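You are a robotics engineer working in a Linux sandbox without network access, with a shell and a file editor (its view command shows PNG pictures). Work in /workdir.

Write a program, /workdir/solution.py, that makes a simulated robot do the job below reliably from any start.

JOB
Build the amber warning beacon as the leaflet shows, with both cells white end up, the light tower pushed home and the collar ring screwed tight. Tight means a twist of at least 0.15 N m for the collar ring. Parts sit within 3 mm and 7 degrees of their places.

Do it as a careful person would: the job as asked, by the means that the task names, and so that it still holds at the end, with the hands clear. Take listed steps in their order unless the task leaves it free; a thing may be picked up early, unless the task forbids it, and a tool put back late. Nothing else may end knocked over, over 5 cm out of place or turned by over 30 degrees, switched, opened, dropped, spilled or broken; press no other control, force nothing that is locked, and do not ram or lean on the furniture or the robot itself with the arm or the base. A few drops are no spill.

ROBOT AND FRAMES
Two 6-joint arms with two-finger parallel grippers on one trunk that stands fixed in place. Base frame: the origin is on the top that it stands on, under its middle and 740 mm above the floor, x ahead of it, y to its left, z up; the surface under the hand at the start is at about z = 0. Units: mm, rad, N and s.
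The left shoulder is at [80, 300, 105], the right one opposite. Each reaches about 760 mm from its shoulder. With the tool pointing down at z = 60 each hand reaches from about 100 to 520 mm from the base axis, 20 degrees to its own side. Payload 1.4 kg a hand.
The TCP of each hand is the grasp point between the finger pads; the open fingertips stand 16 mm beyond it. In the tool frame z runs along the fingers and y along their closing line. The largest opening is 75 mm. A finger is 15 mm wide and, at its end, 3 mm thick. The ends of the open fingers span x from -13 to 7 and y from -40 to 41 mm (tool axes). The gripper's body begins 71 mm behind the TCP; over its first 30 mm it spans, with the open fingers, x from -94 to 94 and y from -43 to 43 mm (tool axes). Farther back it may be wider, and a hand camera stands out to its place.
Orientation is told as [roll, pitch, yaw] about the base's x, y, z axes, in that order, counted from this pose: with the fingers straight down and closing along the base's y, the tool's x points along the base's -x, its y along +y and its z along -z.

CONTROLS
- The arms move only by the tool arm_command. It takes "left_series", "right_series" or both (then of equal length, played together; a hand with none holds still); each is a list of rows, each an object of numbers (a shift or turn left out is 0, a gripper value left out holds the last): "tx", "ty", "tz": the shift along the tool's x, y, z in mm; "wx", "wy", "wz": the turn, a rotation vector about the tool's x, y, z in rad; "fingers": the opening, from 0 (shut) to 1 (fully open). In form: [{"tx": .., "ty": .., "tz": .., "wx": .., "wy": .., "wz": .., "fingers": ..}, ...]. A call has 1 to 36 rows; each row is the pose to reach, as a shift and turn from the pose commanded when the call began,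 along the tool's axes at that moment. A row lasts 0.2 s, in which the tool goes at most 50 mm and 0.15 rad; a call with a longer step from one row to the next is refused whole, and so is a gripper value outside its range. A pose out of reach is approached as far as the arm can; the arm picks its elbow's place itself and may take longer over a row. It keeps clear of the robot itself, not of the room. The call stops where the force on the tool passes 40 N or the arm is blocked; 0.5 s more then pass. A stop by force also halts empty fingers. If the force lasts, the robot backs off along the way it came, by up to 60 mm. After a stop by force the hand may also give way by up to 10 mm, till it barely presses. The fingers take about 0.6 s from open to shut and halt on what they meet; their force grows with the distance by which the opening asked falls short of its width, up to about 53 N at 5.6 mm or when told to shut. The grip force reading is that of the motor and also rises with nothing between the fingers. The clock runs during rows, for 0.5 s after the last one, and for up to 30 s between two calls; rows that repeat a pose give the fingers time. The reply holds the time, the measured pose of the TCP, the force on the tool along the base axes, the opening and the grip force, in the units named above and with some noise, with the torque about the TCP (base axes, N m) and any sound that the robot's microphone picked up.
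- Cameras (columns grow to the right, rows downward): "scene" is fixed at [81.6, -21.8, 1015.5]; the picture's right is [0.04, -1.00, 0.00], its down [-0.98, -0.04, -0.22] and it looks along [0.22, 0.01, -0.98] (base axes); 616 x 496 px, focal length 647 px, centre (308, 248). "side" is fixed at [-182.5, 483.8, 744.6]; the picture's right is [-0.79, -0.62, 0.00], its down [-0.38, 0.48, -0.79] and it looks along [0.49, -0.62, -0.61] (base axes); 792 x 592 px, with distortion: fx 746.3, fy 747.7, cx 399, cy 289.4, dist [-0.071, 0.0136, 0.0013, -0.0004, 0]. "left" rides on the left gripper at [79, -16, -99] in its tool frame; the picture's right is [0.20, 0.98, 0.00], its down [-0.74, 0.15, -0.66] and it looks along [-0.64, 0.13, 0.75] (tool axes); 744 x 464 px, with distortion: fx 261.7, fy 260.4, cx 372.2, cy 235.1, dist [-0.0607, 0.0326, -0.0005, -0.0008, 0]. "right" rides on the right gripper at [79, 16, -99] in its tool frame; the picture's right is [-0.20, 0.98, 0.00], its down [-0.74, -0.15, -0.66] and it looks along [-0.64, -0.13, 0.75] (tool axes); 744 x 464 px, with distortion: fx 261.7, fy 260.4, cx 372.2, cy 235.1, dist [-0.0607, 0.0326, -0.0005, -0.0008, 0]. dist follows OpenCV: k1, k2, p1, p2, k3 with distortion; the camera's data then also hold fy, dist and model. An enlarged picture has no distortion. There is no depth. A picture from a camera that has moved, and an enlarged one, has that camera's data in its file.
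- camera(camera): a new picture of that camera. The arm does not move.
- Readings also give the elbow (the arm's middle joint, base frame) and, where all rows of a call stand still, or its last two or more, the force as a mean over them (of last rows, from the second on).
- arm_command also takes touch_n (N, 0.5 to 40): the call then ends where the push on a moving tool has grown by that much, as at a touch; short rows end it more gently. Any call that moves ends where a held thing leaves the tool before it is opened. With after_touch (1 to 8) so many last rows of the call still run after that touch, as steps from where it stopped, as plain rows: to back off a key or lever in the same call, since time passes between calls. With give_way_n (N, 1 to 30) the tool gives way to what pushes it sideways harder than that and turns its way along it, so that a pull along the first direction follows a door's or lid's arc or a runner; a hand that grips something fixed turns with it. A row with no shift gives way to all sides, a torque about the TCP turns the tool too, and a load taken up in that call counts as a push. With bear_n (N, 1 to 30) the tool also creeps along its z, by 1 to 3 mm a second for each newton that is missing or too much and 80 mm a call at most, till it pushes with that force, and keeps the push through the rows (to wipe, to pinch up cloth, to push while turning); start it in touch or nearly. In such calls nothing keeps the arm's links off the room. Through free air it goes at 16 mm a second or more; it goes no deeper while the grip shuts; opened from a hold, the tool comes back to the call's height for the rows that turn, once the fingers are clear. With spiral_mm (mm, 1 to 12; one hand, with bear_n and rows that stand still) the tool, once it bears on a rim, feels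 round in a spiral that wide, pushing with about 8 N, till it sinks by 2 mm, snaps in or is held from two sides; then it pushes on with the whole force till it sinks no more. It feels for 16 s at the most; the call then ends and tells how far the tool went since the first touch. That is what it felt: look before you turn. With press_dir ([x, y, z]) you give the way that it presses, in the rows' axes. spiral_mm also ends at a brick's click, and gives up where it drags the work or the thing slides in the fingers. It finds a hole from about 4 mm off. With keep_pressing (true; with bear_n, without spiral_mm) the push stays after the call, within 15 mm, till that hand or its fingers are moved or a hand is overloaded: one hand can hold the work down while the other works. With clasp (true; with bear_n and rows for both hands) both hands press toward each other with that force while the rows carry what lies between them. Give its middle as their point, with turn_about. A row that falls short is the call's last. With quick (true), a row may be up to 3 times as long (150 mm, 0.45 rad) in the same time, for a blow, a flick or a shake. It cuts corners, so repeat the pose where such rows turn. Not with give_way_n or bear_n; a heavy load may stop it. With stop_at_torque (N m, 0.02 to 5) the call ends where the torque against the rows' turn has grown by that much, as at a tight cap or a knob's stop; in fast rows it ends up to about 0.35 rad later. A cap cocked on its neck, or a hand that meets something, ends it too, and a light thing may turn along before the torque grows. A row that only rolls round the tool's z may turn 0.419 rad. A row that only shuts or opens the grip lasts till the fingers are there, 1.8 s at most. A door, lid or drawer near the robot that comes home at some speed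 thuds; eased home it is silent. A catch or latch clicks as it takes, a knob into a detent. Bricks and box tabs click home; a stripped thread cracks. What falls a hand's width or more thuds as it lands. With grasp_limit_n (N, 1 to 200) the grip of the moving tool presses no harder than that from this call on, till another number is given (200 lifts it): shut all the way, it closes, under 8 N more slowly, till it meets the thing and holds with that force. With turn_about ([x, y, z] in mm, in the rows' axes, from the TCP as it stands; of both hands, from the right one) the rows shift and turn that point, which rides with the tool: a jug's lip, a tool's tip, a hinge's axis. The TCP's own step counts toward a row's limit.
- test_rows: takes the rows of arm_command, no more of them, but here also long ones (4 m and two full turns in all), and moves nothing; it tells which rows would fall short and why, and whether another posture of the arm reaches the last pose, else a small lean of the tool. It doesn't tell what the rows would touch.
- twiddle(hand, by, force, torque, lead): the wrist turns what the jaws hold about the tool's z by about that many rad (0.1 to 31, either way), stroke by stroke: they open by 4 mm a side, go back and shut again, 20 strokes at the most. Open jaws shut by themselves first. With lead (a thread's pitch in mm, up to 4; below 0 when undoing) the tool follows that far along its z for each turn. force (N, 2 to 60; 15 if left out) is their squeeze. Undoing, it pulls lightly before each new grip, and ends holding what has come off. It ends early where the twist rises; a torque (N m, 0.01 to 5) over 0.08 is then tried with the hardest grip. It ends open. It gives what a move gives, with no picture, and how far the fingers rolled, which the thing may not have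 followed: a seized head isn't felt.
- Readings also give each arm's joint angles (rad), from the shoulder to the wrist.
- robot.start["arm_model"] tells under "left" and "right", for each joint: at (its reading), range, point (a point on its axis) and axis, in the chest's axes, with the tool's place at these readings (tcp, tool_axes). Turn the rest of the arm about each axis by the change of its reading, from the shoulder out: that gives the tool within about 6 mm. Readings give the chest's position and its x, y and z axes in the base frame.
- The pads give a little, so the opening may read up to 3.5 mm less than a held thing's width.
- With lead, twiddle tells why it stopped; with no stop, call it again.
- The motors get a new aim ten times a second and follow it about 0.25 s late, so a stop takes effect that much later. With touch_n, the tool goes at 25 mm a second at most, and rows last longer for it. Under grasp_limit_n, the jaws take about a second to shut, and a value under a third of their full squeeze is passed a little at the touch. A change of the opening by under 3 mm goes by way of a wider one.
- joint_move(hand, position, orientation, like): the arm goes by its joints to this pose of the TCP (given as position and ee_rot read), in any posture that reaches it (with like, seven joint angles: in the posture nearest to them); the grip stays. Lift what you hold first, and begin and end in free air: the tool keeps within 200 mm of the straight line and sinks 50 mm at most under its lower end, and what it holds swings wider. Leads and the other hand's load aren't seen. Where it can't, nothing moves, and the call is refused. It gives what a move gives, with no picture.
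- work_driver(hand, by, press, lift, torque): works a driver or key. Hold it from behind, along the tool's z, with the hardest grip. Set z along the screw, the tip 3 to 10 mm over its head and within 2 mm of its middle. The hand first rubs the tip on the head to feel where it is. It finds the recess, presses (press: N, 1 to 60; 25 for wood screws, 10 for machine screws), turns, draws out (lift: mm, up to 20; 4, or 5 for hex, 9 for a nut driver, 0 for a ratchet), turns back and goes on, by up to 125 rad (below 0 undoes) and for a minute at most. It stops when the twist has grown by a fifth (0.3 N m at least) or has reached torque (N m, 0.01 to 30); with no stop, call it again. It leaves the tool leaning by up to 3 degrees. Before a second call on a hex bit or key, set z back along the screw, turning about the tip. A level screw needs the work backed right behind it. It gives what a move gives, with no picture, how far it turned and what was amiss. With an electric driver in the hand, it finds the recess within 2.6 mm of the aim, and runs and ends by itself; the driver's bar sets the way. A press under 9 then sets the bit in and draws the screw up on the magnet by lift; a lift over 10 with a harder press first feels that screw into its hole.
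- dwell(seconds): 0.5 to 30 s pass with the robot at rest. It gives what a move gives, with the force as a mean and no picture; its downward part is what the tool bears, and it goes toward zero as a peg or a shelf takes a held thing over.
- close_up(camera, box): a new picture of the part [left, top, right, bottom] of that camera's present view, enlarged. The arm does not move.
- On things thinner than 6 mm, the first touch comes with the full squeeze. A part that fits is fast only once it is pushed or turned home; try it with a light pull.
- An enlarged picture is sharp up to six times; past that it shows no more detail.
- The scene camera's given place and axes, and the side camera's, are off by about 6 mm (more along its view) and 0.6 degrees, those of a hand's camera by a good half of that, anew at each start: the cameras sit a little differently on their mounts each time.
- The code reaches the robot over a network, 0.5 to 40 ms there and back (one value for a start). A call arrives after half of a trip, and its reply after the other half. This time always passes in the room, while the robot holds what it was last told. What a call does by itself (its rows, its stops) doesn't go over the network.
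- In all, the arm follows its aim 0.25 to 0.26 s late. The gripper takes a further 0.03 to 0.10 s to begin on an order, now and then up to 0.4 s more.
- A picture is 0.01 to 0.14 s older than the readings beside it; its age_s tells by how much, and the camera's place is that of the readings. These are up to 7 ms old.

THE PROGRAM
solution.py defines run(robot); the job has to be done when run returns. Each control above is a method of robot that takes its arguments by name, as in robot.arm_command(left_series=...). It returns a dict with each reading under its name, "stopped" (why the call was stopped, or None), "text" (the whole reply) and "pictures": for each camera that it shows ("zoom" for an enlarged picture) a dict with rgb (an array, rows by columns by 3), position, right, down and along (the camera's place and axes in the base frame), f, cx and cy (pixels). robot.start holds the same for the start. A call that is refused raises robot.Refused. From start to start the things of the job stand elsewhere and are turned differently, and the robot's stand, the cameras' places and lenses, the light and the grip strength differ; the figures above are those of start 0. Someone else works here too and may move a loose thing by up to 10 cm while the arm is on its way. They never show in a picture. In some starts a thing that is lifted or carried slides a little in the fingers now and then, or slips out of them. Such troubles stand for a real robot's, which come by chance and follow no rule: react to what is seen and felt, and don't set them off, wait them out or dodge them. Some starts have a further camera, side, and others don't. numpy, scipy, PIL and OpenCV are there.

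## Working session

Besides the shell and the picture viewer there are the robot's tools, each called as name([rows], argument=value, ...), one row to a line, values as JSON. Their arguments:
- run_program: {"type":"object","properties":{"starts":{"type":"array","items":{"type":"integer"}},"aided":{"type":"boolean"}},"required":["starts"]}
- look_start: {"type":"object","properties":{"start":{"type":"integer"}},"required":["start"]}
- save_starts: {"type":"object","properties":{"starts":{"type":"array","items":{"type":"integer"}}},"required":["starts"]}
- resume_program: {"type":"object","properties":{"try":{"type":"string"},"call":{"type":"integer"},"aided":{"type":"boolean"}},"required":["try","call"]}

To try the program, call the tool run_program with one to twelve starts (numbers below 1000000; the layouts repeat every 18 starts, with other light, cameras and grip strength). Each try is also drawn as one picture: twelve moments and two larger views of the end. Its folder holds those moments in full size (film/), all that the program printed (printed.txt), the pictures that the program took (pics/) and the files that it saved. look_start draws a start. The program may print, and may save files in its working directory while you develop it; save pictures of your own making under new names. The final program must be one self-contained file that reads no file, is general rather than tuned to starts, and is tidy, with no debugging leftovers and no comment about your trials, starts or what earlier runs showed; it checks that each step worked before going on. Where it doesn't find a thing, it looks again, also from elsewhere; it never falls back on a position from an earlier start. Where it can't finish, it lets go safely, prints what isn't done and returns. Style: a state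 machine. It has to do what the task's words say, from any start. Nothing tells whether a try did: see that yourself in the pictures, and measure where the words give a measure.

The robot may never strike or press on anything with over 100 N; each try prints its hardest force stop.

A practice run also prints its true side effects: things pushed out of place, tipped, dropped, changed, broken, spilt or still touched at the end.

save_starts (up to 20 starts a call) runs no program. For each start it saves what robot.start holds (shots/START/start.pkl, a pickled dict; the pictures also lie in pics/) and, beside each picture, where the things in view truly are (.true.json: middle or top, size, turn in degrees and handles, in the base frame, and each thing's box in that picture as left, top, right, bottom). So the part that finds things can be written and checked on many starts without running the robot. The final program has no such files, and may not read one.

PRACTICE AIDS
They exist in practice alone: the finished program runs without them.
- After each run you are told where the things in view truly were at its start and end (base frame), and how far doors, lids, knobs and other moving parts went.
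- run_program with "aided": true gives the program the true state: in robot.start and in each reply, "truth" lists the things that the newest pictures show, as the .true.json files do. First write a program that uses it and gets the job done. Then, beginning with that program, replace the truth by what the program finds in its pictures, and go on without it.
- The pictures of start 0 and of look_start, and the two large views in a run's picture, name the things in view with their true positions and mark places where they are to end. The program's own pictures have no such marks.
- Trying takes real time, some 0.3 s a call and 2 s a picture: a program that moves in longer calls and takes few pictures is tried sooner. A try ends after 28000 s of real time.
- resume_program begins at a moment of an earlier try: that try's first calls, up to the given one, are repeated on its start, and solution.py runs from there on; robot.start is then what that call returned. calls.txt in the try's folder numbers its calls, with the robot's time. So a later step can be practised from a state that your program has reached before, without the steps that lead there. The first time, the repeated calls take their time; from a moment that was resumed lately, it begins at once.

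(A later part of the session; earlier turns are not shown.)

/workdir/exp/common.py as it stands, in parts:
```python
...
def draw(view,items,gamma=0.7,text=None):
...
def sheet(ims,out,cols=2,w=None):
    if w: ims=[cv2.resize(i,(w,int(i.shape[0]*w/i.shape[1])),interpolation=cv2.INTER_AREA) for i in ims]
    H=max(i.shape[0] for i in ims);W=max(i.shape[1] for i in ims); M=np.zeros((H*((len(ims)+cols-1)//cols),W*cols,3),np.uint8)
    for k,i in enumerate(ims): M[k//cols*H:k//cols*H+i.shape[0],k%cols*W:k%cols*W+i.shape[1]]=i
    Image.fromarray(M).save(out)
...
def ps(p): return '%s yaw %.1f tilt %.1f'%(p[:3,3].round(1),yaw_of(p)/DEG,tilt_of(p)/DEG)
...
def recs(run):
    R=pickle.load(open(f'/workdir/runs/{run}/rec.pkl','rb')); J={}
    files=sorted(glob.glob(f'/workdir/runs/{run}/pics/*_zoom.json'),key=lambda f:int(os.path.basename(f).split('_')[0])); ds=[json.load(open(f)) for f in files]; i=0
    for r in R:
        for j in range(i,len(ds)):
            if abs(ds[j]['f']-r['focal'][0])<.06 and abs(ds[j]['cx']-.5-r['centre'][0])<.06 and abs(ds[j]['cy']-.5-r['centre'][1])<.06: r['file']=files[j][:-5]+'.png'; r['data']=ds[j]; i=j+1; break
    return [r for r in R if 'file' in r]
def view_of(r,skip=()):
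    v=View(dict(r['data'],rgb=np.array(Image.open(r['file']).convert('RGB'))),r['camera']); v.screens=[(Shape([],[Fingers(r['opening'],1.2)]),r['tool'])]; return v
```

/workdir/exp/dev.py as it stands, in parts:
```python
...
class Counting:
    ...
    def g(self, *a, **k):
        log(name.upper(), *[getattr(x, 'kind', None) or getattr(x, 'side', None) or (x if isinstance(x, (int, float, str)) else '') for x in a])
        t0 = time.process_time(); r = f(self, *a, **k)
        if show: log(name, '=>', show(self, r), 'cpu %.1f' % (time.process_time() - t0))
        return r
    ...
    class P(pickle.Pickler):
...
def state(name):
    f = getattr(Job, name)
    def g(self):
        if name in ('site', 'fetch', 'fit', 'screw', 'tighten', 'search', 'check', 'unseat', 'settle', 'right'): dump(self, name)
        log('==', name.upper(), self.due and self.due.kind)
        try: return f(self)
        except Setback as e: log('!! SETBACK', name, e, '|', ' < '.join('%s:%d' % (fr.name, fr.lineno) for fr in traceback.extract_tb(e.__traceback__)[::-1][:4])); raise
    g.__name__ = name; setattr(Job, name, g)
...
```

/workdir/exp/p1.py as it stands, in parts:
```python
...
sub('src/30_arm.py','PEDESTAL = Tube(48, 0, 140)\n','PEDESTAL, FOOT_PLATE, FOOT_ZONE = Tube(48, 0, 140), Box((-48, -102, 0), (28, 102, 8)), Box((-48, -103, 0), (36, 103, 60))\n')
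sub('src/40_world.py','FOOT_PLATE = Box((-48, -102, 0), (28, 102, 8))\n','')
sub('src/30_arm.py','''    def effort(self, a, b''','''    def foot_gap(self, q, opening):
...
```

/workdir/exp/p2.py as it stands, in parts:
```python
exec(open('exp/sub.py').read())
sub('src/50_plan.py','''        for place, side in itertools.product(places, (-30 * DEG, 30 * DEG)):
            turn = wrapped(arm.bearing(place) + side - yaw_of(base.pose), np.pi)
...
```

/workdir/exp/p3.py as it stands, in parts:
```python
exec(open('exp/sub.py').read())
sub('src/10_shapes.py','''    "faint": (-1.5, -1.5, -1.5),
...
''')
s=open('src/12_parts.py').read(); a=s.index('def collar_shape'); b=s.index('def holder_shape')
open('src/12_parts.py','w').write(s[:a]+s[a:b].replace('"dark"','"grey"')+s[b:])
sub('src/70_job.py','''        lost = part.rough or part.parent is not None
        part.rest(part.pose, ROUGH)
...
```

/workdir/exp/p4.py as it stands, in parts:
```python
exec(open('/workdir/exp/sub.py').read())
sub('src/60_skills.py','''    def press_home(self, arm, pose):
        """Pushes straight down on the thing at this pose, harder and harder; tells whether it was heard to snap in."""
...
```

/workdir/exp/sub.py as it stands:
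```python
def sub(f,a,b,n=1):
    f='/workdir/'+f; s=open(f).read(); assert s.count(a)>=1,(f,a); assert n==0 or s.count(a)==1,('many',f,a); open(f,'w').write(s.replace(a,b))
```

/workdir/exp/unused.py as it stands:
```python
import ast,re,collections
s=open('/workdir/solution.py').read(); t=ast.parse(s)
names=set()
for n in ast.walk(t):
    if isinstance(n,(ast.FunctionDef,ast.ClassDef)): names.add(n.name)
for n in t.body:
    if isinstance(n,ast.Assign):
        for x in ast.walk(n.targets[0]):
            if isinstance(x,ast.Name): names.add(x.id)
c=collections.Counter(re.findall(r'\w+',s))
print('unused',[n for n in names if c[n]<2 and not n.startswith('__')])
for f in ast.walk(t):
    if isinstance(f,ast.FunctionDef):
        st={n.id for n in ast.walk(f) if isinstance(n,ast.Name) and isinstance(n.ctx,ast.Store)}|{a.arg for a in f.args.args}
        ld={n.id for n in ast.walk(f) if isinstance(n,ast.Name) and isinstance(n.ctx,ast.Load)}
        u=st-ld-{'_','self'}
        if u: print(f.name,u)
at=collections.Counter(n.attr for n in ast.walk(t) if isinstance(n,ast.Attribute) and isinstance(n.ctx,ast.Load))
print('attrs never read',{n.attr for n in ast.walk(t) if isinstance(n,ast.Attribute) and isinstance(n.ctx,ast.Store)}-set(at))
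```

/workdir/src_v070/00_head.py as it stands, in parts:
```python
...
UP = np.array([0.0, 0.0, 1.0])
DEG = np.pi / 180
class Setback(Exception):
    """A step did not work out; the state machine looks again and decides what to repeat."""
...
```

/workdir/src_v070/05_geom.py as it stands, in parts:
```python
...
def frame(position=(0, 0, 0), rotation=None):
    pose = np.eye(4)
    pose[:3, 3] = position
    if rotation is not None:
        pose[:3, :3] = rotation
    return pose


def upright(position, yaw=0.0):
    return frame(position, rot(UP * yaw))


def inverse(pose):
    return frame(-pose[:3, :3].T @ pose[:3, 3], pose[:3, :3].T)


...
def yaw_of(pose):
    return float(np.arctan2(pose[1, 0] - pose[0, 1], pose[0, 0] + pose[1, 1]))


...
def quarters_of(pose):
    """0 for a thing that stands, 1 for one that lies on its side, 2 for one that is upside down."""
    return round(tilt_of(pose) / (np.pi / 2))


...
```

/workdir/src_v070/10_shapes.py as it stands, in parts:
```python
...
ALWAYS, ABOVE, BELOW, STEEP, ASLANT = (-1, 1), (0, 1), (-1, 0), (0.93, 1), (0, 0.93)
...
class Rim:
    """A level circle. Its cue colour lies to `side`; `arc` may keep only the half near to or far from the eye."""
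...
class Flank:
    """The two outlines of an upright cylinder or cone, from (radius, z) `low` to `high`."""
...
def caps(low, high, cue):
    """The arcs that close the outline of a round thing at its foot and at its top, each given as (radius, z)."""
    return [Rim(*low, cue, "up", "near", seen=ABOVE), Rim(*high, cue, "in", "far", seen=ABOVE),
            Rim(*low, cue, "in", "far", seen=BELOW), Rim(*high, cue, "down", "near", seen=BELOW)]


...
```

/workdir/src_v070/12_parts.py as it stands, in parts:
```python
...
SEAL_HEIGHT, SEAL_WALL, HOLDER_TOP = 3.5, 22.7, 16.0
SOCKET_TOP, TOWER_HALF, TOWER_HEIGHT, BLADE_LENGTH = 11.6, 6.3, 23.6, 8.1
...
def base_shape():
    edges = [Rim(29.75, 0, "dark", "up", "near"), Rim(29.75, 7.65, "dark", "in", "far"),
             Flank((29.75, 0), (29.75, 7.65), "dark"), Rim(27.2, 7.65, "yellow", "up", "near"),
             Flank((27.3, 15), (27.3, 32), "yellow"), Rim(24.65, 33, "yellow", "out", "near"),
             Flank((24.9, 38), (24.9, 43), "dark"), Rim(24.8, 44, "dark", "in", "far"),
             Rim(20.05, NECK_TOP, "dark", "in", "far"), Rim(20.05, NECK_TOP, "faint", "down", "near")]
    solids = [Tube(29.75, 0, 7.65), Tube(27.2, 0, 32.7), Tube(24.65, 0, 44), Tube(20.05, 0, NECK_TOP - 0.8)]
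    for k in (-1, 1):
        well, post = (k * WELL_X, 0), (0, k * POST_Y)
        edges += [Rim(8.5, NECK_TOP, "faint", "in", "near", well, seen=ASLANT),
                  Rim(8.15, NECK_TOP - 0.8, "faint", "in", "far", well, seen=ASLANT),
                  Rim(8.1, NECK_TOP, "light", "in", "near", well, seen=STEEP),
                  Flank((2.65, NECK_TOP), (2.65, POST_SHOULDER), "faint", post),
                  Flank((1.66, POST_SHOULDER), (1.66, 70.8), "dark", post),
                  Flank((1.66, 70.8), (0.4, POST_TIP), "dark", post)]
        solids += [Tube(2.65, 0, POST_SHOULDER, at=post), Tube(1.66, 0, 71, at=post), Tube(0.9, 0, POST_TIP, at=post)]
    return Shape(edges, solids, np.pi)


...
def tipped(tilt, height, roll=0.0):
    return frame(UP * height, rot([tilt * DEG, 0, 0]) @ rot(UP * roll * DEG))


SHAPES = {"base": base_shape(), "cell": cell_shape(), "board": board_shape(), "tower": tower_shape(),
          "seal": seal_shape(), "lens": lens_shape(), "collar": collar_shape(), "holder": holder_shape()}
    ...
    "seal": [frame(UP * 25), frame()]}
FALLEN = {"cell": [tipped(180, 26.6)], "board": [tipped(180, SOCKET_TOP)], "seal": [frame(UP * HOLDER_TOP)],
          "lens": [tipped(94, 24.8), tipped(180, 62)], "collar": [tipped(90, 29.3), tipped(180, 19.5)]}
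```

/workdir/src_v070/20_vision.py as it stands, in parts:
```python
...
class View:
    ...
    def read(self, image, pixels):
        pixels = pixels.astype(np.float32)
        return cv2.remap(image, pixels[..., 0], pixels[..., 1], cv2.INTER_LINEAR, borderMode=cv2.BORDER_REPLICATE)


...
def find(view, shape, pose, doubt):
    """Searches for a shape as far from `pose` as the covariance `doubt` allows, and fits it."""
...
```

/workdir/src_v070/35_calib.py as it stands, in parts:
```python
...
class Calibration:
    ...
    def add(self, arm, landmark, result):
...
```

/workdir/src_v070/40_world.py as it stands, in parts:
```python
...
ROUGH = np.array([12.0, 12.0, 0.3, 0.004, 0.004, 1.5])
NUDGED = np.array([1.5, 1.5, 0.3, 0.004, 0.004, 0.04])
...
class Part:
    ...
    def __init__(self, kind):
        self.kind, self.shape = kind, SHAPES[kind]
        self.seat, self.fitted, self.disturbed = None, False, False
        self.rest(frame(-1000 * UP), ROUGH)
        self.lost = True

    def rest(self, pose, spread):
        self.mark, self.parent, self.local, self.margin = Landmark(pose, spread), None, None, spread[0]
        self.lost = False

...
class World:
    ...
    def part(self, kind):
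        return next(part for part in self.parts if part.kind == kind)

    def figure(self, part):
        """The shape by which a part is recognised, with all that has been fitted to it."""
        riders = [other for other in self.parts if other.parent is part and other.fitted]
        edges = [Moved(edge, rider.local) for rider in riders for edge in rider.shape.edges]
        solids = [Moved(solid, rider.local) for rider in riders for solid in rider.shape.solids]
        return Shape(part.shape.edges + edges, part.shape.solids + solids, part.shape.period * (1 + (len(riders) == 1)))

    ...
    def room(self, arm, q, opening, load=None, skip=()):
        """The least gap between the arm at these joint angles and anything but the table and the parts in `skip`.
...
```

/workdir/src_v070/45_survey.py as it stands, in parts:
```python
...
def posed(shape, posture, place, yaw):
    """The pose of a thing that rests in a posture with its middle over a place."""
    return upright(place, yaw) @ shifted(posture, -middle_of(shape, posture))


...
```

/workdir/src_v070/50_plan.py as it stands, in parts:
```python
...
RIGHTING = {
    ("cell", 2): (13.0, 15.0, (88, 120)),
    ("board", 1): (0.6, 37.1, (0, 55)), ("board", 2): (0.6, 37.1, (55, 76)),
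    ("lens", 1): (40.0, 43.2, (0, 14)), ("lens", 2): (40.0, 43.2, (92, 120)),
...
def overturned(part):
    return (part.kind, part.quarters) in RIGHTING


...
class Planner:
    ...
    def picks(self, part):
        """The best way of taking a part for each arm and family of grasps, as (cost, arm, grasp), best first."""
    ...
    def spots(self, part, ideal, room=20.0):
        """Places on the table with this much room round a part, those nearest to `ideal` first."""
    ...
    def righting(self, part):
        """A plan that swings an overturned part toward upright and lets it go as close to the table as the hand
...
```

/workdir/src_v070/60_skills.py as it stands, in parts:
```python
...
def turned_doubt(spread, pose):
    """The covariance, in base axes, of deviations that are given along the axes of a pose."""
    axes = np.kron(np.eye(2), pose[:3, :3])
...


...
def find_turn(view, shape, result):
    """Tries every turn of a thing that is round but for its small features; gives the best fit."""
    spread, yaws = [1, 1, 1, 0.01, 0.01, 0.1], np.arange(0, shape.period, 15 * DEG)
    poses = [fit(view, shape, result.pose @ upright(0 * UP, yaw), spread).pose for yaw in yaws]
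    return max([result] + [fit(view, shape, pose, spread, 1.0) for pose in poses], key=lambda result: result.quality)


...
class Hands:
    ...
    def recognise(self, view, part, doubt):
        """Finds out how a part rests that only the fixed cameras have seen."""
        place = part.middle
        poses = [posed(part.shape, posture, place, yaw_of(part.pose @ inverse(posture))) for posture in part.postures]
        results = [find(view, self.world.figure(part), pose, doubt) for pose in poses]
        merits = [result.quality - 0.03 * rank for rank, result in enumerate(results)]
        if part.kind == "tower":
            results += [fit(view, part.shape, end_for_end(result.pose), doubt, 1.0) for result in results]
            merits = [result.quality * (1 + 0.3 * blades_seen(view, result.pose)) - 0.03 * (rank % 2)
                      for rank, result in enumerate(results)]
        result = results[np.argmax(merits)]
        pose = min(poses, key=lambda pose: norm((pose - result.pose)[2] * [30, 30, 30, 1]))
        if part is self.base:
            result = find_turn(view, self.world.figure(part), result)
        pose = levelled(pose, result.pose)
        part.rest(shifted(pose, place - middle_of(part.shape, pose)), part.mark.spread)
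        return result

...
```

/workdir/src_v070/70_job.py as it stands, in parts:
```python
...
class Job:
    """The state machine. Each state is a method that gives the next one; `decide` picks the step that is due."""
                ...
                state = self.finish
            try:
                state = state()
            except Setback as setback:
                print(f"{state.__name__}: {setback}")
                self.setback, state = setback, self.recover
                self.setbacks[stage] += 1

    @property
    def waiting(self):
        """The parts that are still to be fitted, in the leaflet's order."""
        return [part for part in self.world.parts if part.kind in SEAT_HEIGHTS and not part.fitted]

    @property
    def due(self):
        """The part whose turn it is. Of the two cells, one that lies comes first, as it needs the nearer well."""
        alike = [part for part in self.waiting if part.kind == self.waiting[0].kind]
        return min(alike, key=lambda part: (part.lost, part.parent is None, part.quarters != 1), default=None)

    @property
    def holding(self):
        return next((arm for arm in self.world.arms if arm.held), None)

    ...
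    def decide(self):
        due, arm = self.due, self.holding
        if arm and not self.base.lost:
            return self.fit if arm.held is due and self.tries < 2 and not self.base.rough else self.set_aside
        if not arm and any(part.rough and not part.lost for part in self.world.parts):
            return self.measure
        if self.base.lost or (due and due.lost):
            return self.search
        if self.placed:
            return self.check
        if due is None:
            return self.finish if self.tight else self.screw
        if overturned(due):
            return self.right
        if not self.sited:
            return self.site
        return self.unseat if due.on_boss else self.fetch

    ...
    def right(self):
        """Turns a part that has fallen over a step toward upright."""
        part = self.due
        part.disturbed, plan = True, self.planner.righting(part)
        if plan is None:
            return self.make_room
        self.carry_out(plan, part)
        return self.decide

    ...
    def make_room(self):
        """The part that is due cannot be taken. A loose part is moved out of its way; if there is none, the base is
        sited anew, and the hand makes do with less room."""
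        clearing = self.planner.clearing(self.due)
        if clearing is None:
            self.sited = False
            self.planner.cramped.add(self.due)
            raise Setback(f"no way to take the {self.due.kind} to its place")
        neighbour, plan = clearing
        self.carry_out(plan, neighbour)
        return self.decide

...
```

View /workdir/pics/m1.png

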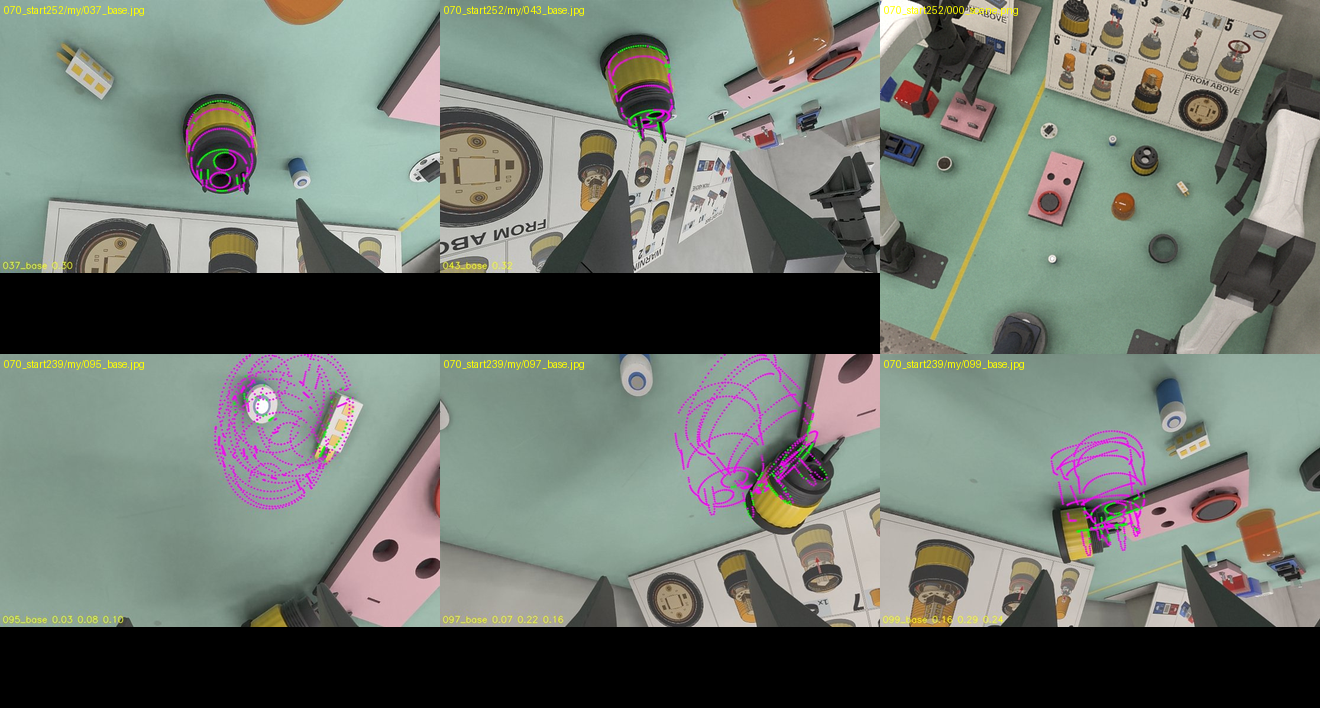

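```bash
cd /workdir && python - <<'E'
exec(open('exp/sub.py').read())
sub('src/12_parts.py','''    edges = [Rim(29.75, 0, "dark", "up", "near"), Rim(29.75, 7.65, "dark", "in", "far"),
             Flank((29.75, 0), (29.75, 7.65), "dark"), Rim(27.2, 7.65, "yellow", "up", "near"),
''','''    edges = [*caps((29.75, 0), (29.75, 7.65), "dark"), Rim(27.2, 32.7, "yellow", "down", "near", seen=BELOW),
             Flank((29.75, 0), (29.75, 7.65), "dark"), Rim(27.2, 7.65, "yellow", "up", "near"),
''')
sub('src/12_parts.py','''FALLEN = {"cell": [tipped(180, 26.6)], "board": [tipped(180, SOCKET_TOP)], "seal": [frame(UP * HOLDER_TOP)],
          "lens": [tipped(94, 24.8), tipped(180, 62)], "collar": [tipped(90, 29.3), tipped(180, 19.5)]}
''','''FALLEN = {"base": [tipped(95.8, 30.4)], "cell": [tipped(180, 26.6)], "board": [tipped(180, SOCKET_TOP)],
          "seal": [frame(UP * HOLDER_TOP)], "lens": [tipped(94, 24.8), tipped(180, 62)],
          "collar": [tipped(90, 29.3), tipped(180, 19.5)]}
''')
sub('src/50_plan.py','''    ("cell", 2): (13.0, 15.0, (88, 120)),
''','''    ("base", 1): (25.0, 54.6, (0, 14)), ("cell", 2): (13.0, 15.0, (88, 120)),
''')
sub('src/60_skills.py','''        if part is self.base:
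            result = find_turn(''','''        if part is self.base and not quarters_of(pose):
            result = find_turn(''')
sub('src/70_job.py','''    @property
    def holding(self):''','''    @property
    def wanted(self):
        """The thing that is to be taken next: the base if it has fallen over, or else the part that is due."""
        return self.base if overturned(self.base) else self.due

    @property
    def holding(self):''')
sub('src/70_job.py','''        if overturned(due):
            return self.right''','''        if overturned(self.wanted):
            return self.right''')
sub('src/70_job.py','''        part = self.due
        part.disturbed, plan = True, self.planner.righting(part)
''','''        part = self.wanted
        part.disturbed, plan = True, self.planner.righting(part)
''')
sub('src/70_job.py','''        """The part that is due cannot be taken. A loose part is moved out of its way; if there is none, the base is
        sited anew, and the hand makes do with less room."""
        clearing = self.planner.clearing(self.due)
        if clearing is None:
            self.sited = False
            self.planner.cramped.add(self.due)
            raise Setback(f"no way to take the {self.due.kind} to its place")
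''','''        """The part that is wanted cannot be taken. A loose part is moved out of its way; if there is none, the base
        is sited anew, and the hand makes do with less room."""
        clearing = self.planner.clearing(self.wanted)
        if clearing is None:
            self.sited = False
            self.planner.cramped.add(self.wanted)
            raise Setback(f"no way to take the {self.wanted.kind} to its place")
''')
E
cat > exp/t2.py <<'E'
exec(open('exp/common.py').read())
R=[r for r in recs('070_start239') if r['call'] in (95,97,99)] if 0 else recs('070_start239')
print(R[0].keys())
S=SHAPES['base']; ims=[]
for r in R[-3:]:
    v=view_of(r); best=[]
    for yaw in np.arange(0,360,30)*DEG:
        pass
    t0=time.time()
    res=find(v,S,posed(S,FALLEN['base'][0],np.array([381,-150,0.]),0.),np.diag(ROUGH**2))
    res2=find(v,S,posed(S,FALLEN['base'][0],np.array([381,-150,0.]),np.pi),np.diag(ROUGH**2))
    print(r['file'],res.quality,res.count,ps(res.pose),res2.quality,res2.count,ps(res2.pose),time.time()-t0)
    res=max(res,res2,key=lambda x:x.quality)
    ims.append(draw(v,[(S,res.pose)]))
sheet(ims,'pics/m1.png',2,660)
E
python exp/t2.py; grep -n "def quarters_of" -A4 src/*.py; grep -n "class Landmark" -A32 src/35_calib.py
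```

```text
dict_keys(['name', 'side', 'q', 'tool', 'opening', 'camera', 'focal', 'centre', 'held', 'fits', 'world', 'file', 'data'])
/workdir/runs/070_start239/pics/110_zoom.png 0.2753623188405797 57 [ 393.  -141.8   30.4] yaw -37.1 tilt 95.8 0.5826086956521739 67 [ 405.  -178.8   30.4] yaw -135.3 tilt 95.8 4.258157730102539
/workdir/runs/070_start239/pics/113_zoom.png 0.3768844221105528 75 [ 376.2 -146.7   30.4] yaw 44.6 tilt 95.7 0.5411140583554377 204 [ 405.9 -176.6   30. ] yaw -134.1 tilt 95.9 4.515536069869995
/workdir/runs/070_start239/pics/115_zoom.png 0.2782258064516129 69 [ 368.7 -148.1   30.4] yaw 62.3 tilt 95.7 0.6785714285714286 209 [ 406.4 -178.    30.5] yaw -135.6 tilt 95.8 3.0169003009796143
src/05_geom.py:65:def quarters_of(pose):
src/05_geom.py-66-    """0 for a thing that stands, 1 for one that lies on its side, 2 for one that is upside down."""
src/05_geom.py-67-    return round(tilt_of(pose) / (np.pi / 2))
src/05_geom.py-68-
src/05_geom.py-69-
13:class Landmark:
14-    """A thing for as long as it stays put: its best pose, and the first guess with its deviations."""
15-
16-    def __init__(self, pose, spread):
17-        self.pose, self.guess, self.spread = pose, pose, np.asarray(spread, float)
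18-
19-
20-class Calibration:
21-    """Finds the errors of both arms and the poses of landmarks from all that the hand cameras have seen."""
22-
23-    def __init__(self, arms):
24-        self.arms, self.sightings, self.landmarks = arms, [], []
25-        self.covariance = None
26-        self.solve()
27-
28-    def add(self, arm, landmark, result):
29-        if landmark not in self.landmarks:
30-            self.landmarks.append(landmark)
31-        pose = arm.pose
32-        lever = np.eye(6)
33-        lever[:3, 3:] = -cross_matrix(result.pose[:3, 3] - pose[:3, 3])
34-        noise = fit_noise(result, arm.camera[:3, 3]) + (lever * POSE_NOISE ** 2) @ lever.T
35-        self.sightings.append((arm, arm.joints, inverse(arm.camera) @ result.pose, np.linalg.inv(noise), landmark))
36-        self.solve()
37-
38-    def columns(self, item):
39-        if item in self.arms:
40-            return 18 * self.arms.index(item) + np.arange(18)
41-        return 18 * len(self.arms) + 6 * self.landmarks.index(item) + np.arange(6)
42-
43-    def solve(self):
44-        for turn in range(4 if len(self.sightings) < 12 else 2):
45-            size = 18 * len(self.arms) + 6 * len(self.landmarks)
```

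View /workdir/pics/m1.png

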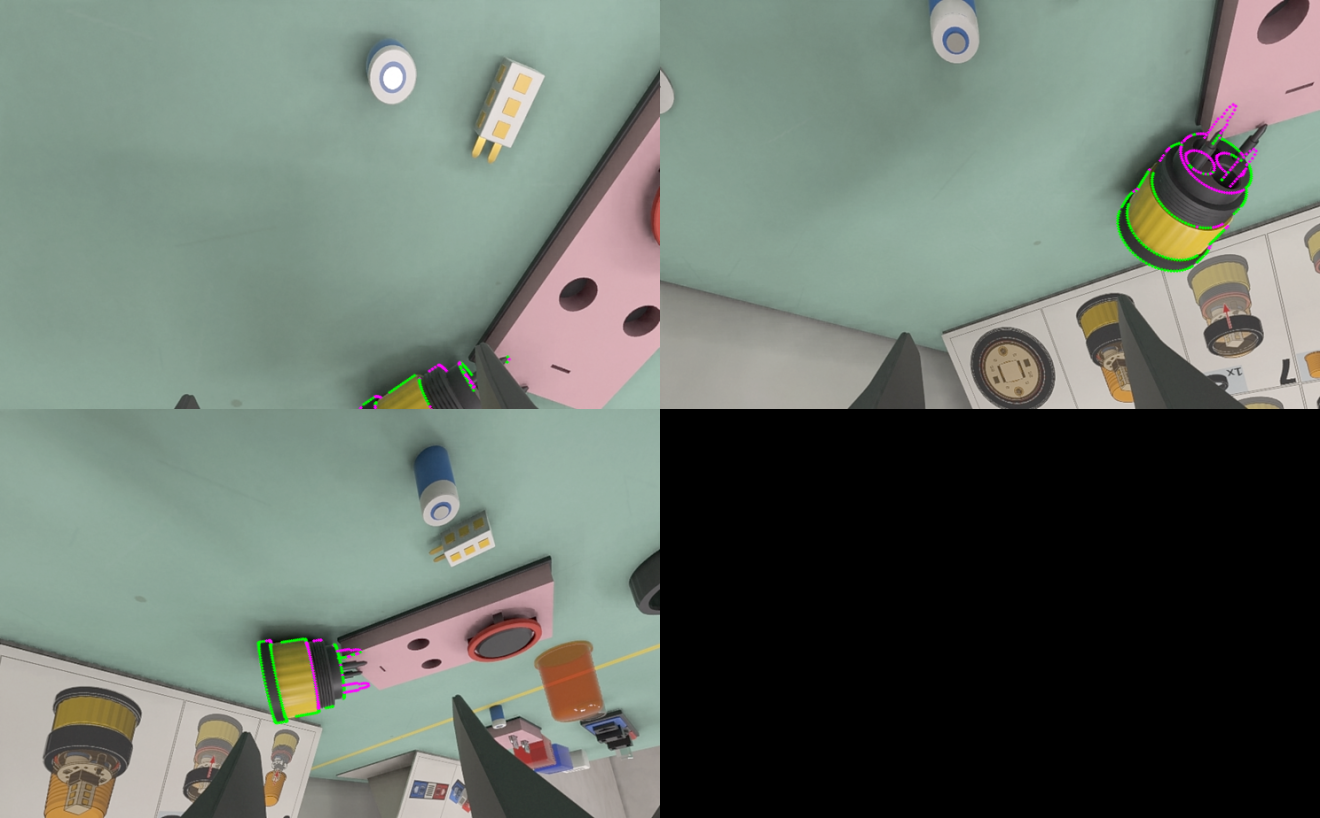

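```bash
cd /workdir && python - <<'E'
exec(open('exp/sub.py').read())
sub('src/60_skills.py','''        if part is self.base and not quarters_of(pose):
            result = find_turn(view, self.world.figure(part), result)
''','''        if part is self.base:
            unturned, result = result, find_turn(view, self.world.figure(part), result)
            pose = pose @ upright(0 * UP, yaw_of(inverse(unturned.pose) @ result.pose))
''')
sub('src/60_skills.py','''    spread, yaws = [1, 1, 1, 0.01, 0.01, 0.1], np.arange(0, shape.period, 15 * DEG)
''','''    spread = turned_doubt(np.array([1, 1, 1, 0.01, 0.01, 0.1]), result.pose)
    yaws = np.arange(-shape.period / 2, shape.period / 2, 15 * DEG)
''')
sub('src/40_world.py','''        self.seat, self.fitted, self.disturbed = None, False, False
        self.rest(frame(-1000 * UP), ROUGH)
        self.lost = True

''','''        self.seat, self.disturbed = None, False
        self.forget()

    def forget(self):
        self.rest(frame(-1000 * UP), ROUGH)
        self.lost, self.fitted = True, False

''')
sub('src/70_job.py','''        """Turns a part that has fallen over a step toward upright."""
        part = self.wanted
''','''        """Turns a part that has fallen over a step toward upright. What was fitted to it has to be found again."""
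        part = self.wanted
        for rider in [other for other in self.world.parts if other.parent is part]:
            rider.forget()
            rider.disturbed = True
''')
E
cat > exp/r1.py <<'E'
RESUME='/workdir/runs/070_start239/state_99.pkl'
_undump=undump
def undump(p,l):
    J=_undump(p,l)
    for part in J.world.parts: part.shape=SHAPES[part.kind]
    return J
_fetch=Job.fetch
def fetch(self): return None
Job.fetch=fetch
E
./build.sh exp/dev.py exp/r1.py; cat > exp/t3.py <<'E'
exec(open('exp/common.py').read())
J=state('runs/070_start239/state_99.pkl'); P=J.planner; b=J.base; b.shape=SHAPES['base']; print(b.lost,b.disturbed)
rng=np.random.default_rng(0)
cases=[(np.array([380.,-152,0]),-135*DEG)]+[(s,rng.uniform(-3.14,3.14)) for s in P.spots(b,np.array([300.,-250,0]),10)[:200:25]]
for place,yaw in cases:
    b.rest(posed(b.shape,FALLEN['base'][0],place,yaw),NUDGED); b.margin=0; t0=time.time()
    pk=P.picks(b); plan=P.righting(b)
    print(place,round(yaw/DEG),'picks',[(round(c,1),a.side,np.round(np.array(g.family)/DEG)) for c,a,g in pk[:3]],plan and (plan.arm.side,np.round(np.array(plan.grasp.family)/DEG),ps(plan.spot)),round(time.time()-t0),flush=True)
E
timeout 200 python exp/t3.py
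```

```text
2785 solution.py
True True
[ 380. -152.    0.] -135 picks [(np.float64(1.0), 'right', array([135.,  24.])), (np.float64(1.4), 'right', array([135.,   0.])), (np.float64(1.8), 'right', array([315., -24.]))] ('right', array([135.,  24.]), '[ 349.5 -333.2    5.2] yaw 120.0 tilt 10.0') 0
[ 295. -255.    0.] 49 picks [(np.float64(1.1), 'right', array([-41.,  24.])), (np.float64(1.2), 'right', array([-41.,   0.])), (np.float64(1.9), 'right', array([-41., -24.]))] ('right', array([-41.,  24.]), '[ 349.5 -333.2    5.2] yaw 120.0 tilt 10.0') 0
[ 355. -270.    0.] -83 picks [(np.float64(1.4), 'right', array([  7., -24.])), (np.float64(1.6), 'right', array([  7., -36.])), (np.float64(1.8), 'right', array([  7., -44.]))] ('right', array([  7., -44.]), '[ 355. -330.    0.] yaw -15.0 tilt 0.0') 0
[ 220. -255.    0.] -165 picks [(np.float64(1.2), 'right', array([105.,  24.])), (np.float64(1.3), 'right', array([105.,   0.])), (np.float64(1.7), 'right', array([105.,  32.]))] ('right', array([105.,  32.]), '[ 352.8 -331.3    2.1] yaw 120.0 tilt 4.0') 0
[ 205. -270.    0.] -174 picks [(np.float64(1.1), 'right', array([96., 32.])), (np.float64(1.3), 'right', array([96.,  0.])), (np.float64(1.3), 'right', array([96., 24.]))] ('right', array([96., 32.]), '[ 352.8 -331.3    2.1] yaw 120.0 tilt 4.0') 0
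[ 325. -360.    0.] 113 picks [(np.float64(1.4), 'right', array([23.,  0.])), (np.float64(1.6), 'right', array([ 23., -24.])), (np.float64(1.9), 'right', array([ 23., -36.]))] ('right', array([23.,  0.]), '[ 348.7 -353.7   55.3] yaw 45.0 tilt 14.0') 0
[ 175. -225.    0.] 149 picks [(np.float64(1.6), 'right', array([59., 24.])), (np.float64(5.2), 'left', array([239., -36.]))] ('right', array([59., 24.]), '[ 334.5 -333.2    5.2] yaw 120.0 tilt 10.0') 0
[ 160. -240.    0.] 38 picks [] None 0
[ 145. -240.    0.] 83 picks [] None 0
```

resume_program(try="070_start239", call=99, aided=true)

```text
start 239: the program ran to its end; ended at 1437 s after 348 calls; force stops 0; side effects: none; picture: runs/071_start239/film.png
truly, at the start (base frame, mm): beacon base middle [360.0, -301.0, 37.0], turned -58.0 degrees; blue cell middle [356.0, 126.0, 14.0], turned -164.0 degrees; blue cell middle [248.0, -204.0, 14.0], turned -22.0 degrees; round flasher board middle [191.0, -325.0, 6.0], turned 57.0 degrees; seal ring middle [272.0, -75.0, 27.0], turned 74.0 degrees; amber lens middle [259.0, 49.0, 31.0], turned 130.0 degrees; light tower middle [302.0, -203.0, 7.0], turned -177.0 degrees; collar ring middle [167.0, -23.0, 10.0], turned -59.0 degrees; flasher board middle [416.0, 264.0, 21.0], turned -90.0 degrees; flasher board middle [372.0, 264.0, 21.0], turned -90.0 degrees; red lens middle [388.0, 360.0, 22.0], turned -94.0 degrees; parts holder middle [393.0, 240.0, 10.0], turned -90.0 degrees; flasher board middle [416.0, 216.0, 21.0], turned -90.0 degrees; flasher board middle [372.0, 216.0, 21.0], turned -90.0 degrees; speaker middle [273.0, 240.0, 9.0], turned 90.0 degrees; light bar base middle [273.0, 405.0, 16.0], turned -90.0 degrees
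truly, at the end (base frame, mm): beacon base middle [386.0, -150.0, 27.0], turned -114.0 degrees; blue cell middle [356.0, 126.0, 14.0], turned -164.0 degrees; blue cell middle [248.0, -204.0, 14.0], turned -22.0 degrees; round flasher board middle [191.0, -325.0, 6.0], turned 57.0 degrees; seal ring middle [272.0, -75.0, 27.0], turned 74.0 degrees; amber lens middle [259.0, 49.0, 31.0], turned 130.0 degrees; light tower middle [258.0, -160.0, 7.0], turned -102.0 degrees; collar ring middle [167.0, -23.0, 10.0], turned -59.0 degrees; light bar base middle [273.0, 405.0, 16.0], turned -90.0 degrees; parts holder middle [308.0, -86.0, 15.0], turned -106.0 degrees; speaker middle [273.0, 240.0, 9.0], turned 90.0 degrees; red lens middle [388.0, 360.0, 22.0], turned -94.0 degrees; flasher board middle [372.0, 264.0, 21.0], turned -90.0 degrees; flasher board middle [372.0, 216.0, 21.0], turned -90.0 degrees; flasher board middle [416.0, 264.0, 21.0], turned -90.0 degrees; parts holder middle [393.0, 240.0, 10.0], turned -90.0 degrees
search: the base is nowhere to be seen
search: the base is nowhere to be seen
search: the base is nowhere to be seen
search: the base is nowhere to be seen
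search: the base is nowhere to be seen
search: the base is nowhere to be seen
Not done: fitting the cell, fitting the cell, fitting the board, fitting the tower, fitting the seal, fitting the lens, fitting the collar, tightening the collar
```

```bash
cd /workdir && ls src src_v070 && diff -r src src_v070 | head -200; tail -40 runs/071_start239/log.txt
```

```text
src:
00_head.py
05_geom.py
10_shapes.py
12_parts.py
20_vision.py
30_arm.py
35_calib.py
40_world.py
45_survey.py
50_plan.py
60_skills.py
70_job.py

src_v070:
00_head.py
05_geom.py
10_shapes.py
12_parts.py
20_vision.py
30_arm.py
35_calib.py
40_world.py
45_survey.py
50_plan.py
60_skills.py
70_job.py
diff -r src/12_parts.py src_v070/12_parts.py
13c13
<     edges = [*caps((29.75, 0), (29.75, 7.65), "dark"), Rim(27.2, 32.7, "yellow", "down", "near", seen=BELOW),
---
>     edges = [Rim(29.75, 0, "dark", "up", "near"), Rim(29.75, 7.65, "dark", "in", "far"),
100,102c100,101
< FALLEN = {"base": [tipped(95.8, 30.4)], "cell": [tipped(180, 26.6)], "board": [tipped(180, SOCKET_TOP)],
<           "seal": [frame(UP * HOLDER_TOP)], "lens": [tipped(94, 24.8), tipped(180, 62)],
<           "collar": [tipped(90, 29.3), tipped(180, 19.5)]}
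---
> FALLEN = {"cell": [tipped(180, 26.6)], "board": [tipped(180, SOCKET_TOP)], "seal": [frame(UP * HOLDER_TOP)],
>           "lens": [tipped(94, 24.8), tipped(180, 62)], "collar": [tipped(90, 29.3), tipped(180, 19.5)]}
diff -r src/40_world.py src_v070/40_world.py
21,24c21
<         self.seat, self.disturbed = None, False
<         self.forget()
< 
<     def forget(self):
---
>         self.seat, self.fitted, self.disturbed = None, False, False
26c23
<         self.lost, self.fitted = True, False
---
>         self.lost = True
diff -r src/50_plan.py src_v070/50_plan.py
25c25
<     ("base", 1): (25.0, 54.6, (0, 14)), ("cell", 2): (13.0, 15.0, (88, 120)),
---
>     ("cell", 2): (13.0, 15.0, (88, 120)),
diff -r src/60_skills.py src_v070/60_skills.py
33,34c33
<     spread = turned_doubt(np.array([1, 1, 1, 0.01, 0.01, 0.1]), result.pose)
<     yaws = np.arange(-shape.period / 2, shape.period / 2, 15 * DEG)
---
>     spread, yaws = [1, 1, 1, 0.01, 0.01, 0.1], np.arange(0, shape.period, 15 * DEG)
120,121c119
<             unturned, result = result, find_turn(view, self.world.figure(part), result)
<             pose = pose @ upright(0 * UP, yaw_of(inverse(unturned.pose) @ result.pose))
---
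>             result = find_turn(view, self.world.figure(part), result)
diff -r src/70_job.py src_v070/70_job.py
44,48d43
<     def wanted(self):
<         """The thing that is to be taken next: the base if it has fallen over, or else the part that is due."""
<         return self.base if overturned(self.base) else self.due
< 
<     @property
71c66
<         if overturned(self.wanted):
---
>         if overturned(due):
109,113c104,105
<         """Turns a part that has fallen over a step toward upright. What was fitted to it has to be found again."""
<         part = self.wanted
<         for rider in [other for other in self.world.parts if other.parent is part]:
<             rider.forget()
<             rider.disturbed = True
---
>         """Turns a part that has fallen over a step toward upright."""
>         part = self.due
145,147c137,139
<         """The part that is wanted cannot be taken. A loose part is moved out of its way; if there is none, the base
<         is sited anew, and the hand makes do with less room."""
<         clearing = self.planner.clearing(self.wanted)
---
>         """The part that is due cannot be taken. A loose part is moved out of its way; if there is none, the base is
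>         sited anew, and the hand makes do with less room."""
>         clearing = self.planner.clearing(self.due)
150,151c142,143
<             self.planner.cramped.add(self.wanted)
<             raise Setback(f"no way to take the {self.wanted.kind} to its place")
---
>             self.planner.cramped.add(self.due)
>             raise Setback(f"no way to take the {self.due.kind} to its place")
[309 864s] scan side cpu 38 found [] lost ['base']
[318 864s] scan right cpu 71 found [] lost ['base']
[319 928s]    arm r 10  F [0.5, 0.7, 1.0] T [-0.01, 0.0, 0.03] w 74.9 0.2  
[325 928s] scan side cpu 48 found [] lost ['base']
[330 928s] scan right cpu 36 found [] lost ['base']
[330 928s] !! SETBACK search the base is nowhere to be seen | search:2425 < g:2755
[330 928s] == RECOVER cell
[330 928s] STATE 330 search
[330 928s] == SEARCH cell
[339 928s] scan scene cpu 52 found [] lost ['base']
[341 1024s]    arm r 10  F [-1.1, -1.1, -0.1] T [0.0, 0.02, 0.04] w 74.9 0.0  
[348 1024s] scan scene cpu 32 found [] lost ['base']
[350 1058s]    arm r 10  F [-1.3, 0.4, 0.0] T [-0.02, -0.01, 0.0] w 74.9 0.0  
[359 1058s] scan scene cpu 51 found [] lost ['base']
[361 1093s]    arm r 10  F [0.4, 0.0, -1.1] T [-0.01, 0.02, -0.04] w 74.9 0.0  
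[367 1093s] scan side cpu 43 found [] lost ['base']
[376 1093s] scan right cpu 74 found [] lost ['base']
[377 1157s]    arm r 10  F [-0.4, 1.0, 0.0] T [0.05, 0.01, -0.01] w 74.9 0.1  
[383 1157s] scan side cpu 46 found [] lost ['base']
[388 1157s] scan right cpu 35 found [] lost ['base']
[388 1157s] !! SETBACK search the base is nowhere to be seen | search:2425 < g:2755
[388 1157s] == RECOVER cell
[388 1157s] STATE 388 search
[388 1157s] == SEARCH cell
[397 1157s] scan scene cpu 50 found [] lost ['base']
[399 1252s]    arm r 10  F [-0.2, -1.0, 0.2] T [0.03, -0.01, 0.0] w 74.9 0.0  
[406 1252s] scan scene cpu 36 found [] lost ['base']
[408 1287s]    arm r 10  F [0.6, 0.1, 0.9] T [0.01, 0.05, 0.03] w 74.9 0.0  
[417 1287s] scan scene cpu 49 found [] lost ['base']
[419 1322s]    arm r 10  F [-1.6, -0.5, -0.5] T [-0.01, -0.02, 0.0] w 74.9 0.0  
[425 1322s] scan side cpu 41 found [] lost ['base']
[434 1322s] scan right cpu 54 found [] lost ['base']
[435 1386s]    arm r 10  F [0.3, -0.3, 0.9] T [0.02, 0.0, 0.03] w 74.9 0.0  
[441 1386s] scan side cpu 28 found [] lost ['base']
[446 1386s] scan right cpu 22 found [] lost ['base']
[446 1386s] !! SETBACK search the base is nowhere to be seen | search:2425 < g:2755
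[446 1386s] == RECOVER cell
[446 1386s] == FINISH cell
[447 1437s]    arm r 10  F [-0.5, -0.7, -0.3] T [-0.01, -0.01, 0.0] w 74.9 0.1  
[447 1437s] END cpu 1505
```

```bash
cd /workdir && rm -rf src_lying && cp -r src src_lying && cp src_v070/*.py src/ && cat build.sh && ./build.sh && wc -l solution.py && awk 'length>120' solution.py && python exp/unused.py; python -c "import ast;ast.parse(open('solution.py').read());print('ok')"; grep -n "open(\|print(\|pickle\|truth\|start0\|TODO\|debug" solution.py; sed -n 1,60p solution.py
```

```text
#!/bin/bash
# build.sh [dev file]: concatenates src into solution.py; a dev file is appended for practice runs
cd /workdir
cat src/[0-9]*.py | python -c "import sys;print(sys.stdin.read().rstrip())" > solution.py
for f in "$@"; do echo >> solution.py; echo >> solution.py; cat "$f" >> solution.py; done
python -m py_compile solution.py && wc -l solution.py
2631 solution.py
2631 solution.py
unused []
attrs never read set()
ok
2365:                print(f"{state.__name__}: {setback}")
2618:                print(setback)
2620:        print("Not done: " + ", ".join(undone) if undone else "The beacon is built.")
"""Builds the amber warning beacon: cells, flasher board, light tower, seal ring, lens and collar ring.

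Parts are found in the fixed cameras and then measured in enlarged hand-camera pictures by fitting their
outlines. The same pictures calibrate each arm, whose readings are some degrees off. A state machine takes the
leaflet's steps in order, looks at the result of each one, and repeats what did not work.
Units: mm, rad, N. Poses are 4 x 4 matrices in the base frame.
"""
import collections
import functools
import itertools

import cv2
import numpy as np
from scipy import ndimage

UP = np.array([0.0, 0.0, 1.0])
DEG = np.pi / 180


class Setback(Exception):
    """A step did not work out; the state machine looks again and decides what to repeat."""


class Missing(Setback):
    def __init__(self, part):
        super().__init__(f"the {part.kind} is not where it was expected")
        self.part = part


# ---------------------------------------------------------------- geometry

def rot(vector):
    return cv2.Rodrigues(np.asarray(vector, float))[0]


def rotvec(matrix):
    return cv2.Rodrigues(np.ascontiguousarray(matrix[:3, :3]))[0].ravel()


def frame(position=(0, 0, 0), rotation=None):
    pose = np.eye(4)
    pose[:3, 3] = position
    if rotation is not None:
        pose[:3, :3] = rotation
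    return pose


def upright(position, yaw=0.0):
    return frame(position, rot(UP * yaw))


def inverse(pose):
    return frame(-pose[:3, :3].T @ pose[:3, 3], pose[:3, :3].T)


def apply(pose, points):
    return np.asarray(points, float) @ pose[:3, :3].T + pose[:3, 3]


def shifted(pose, shift):
```

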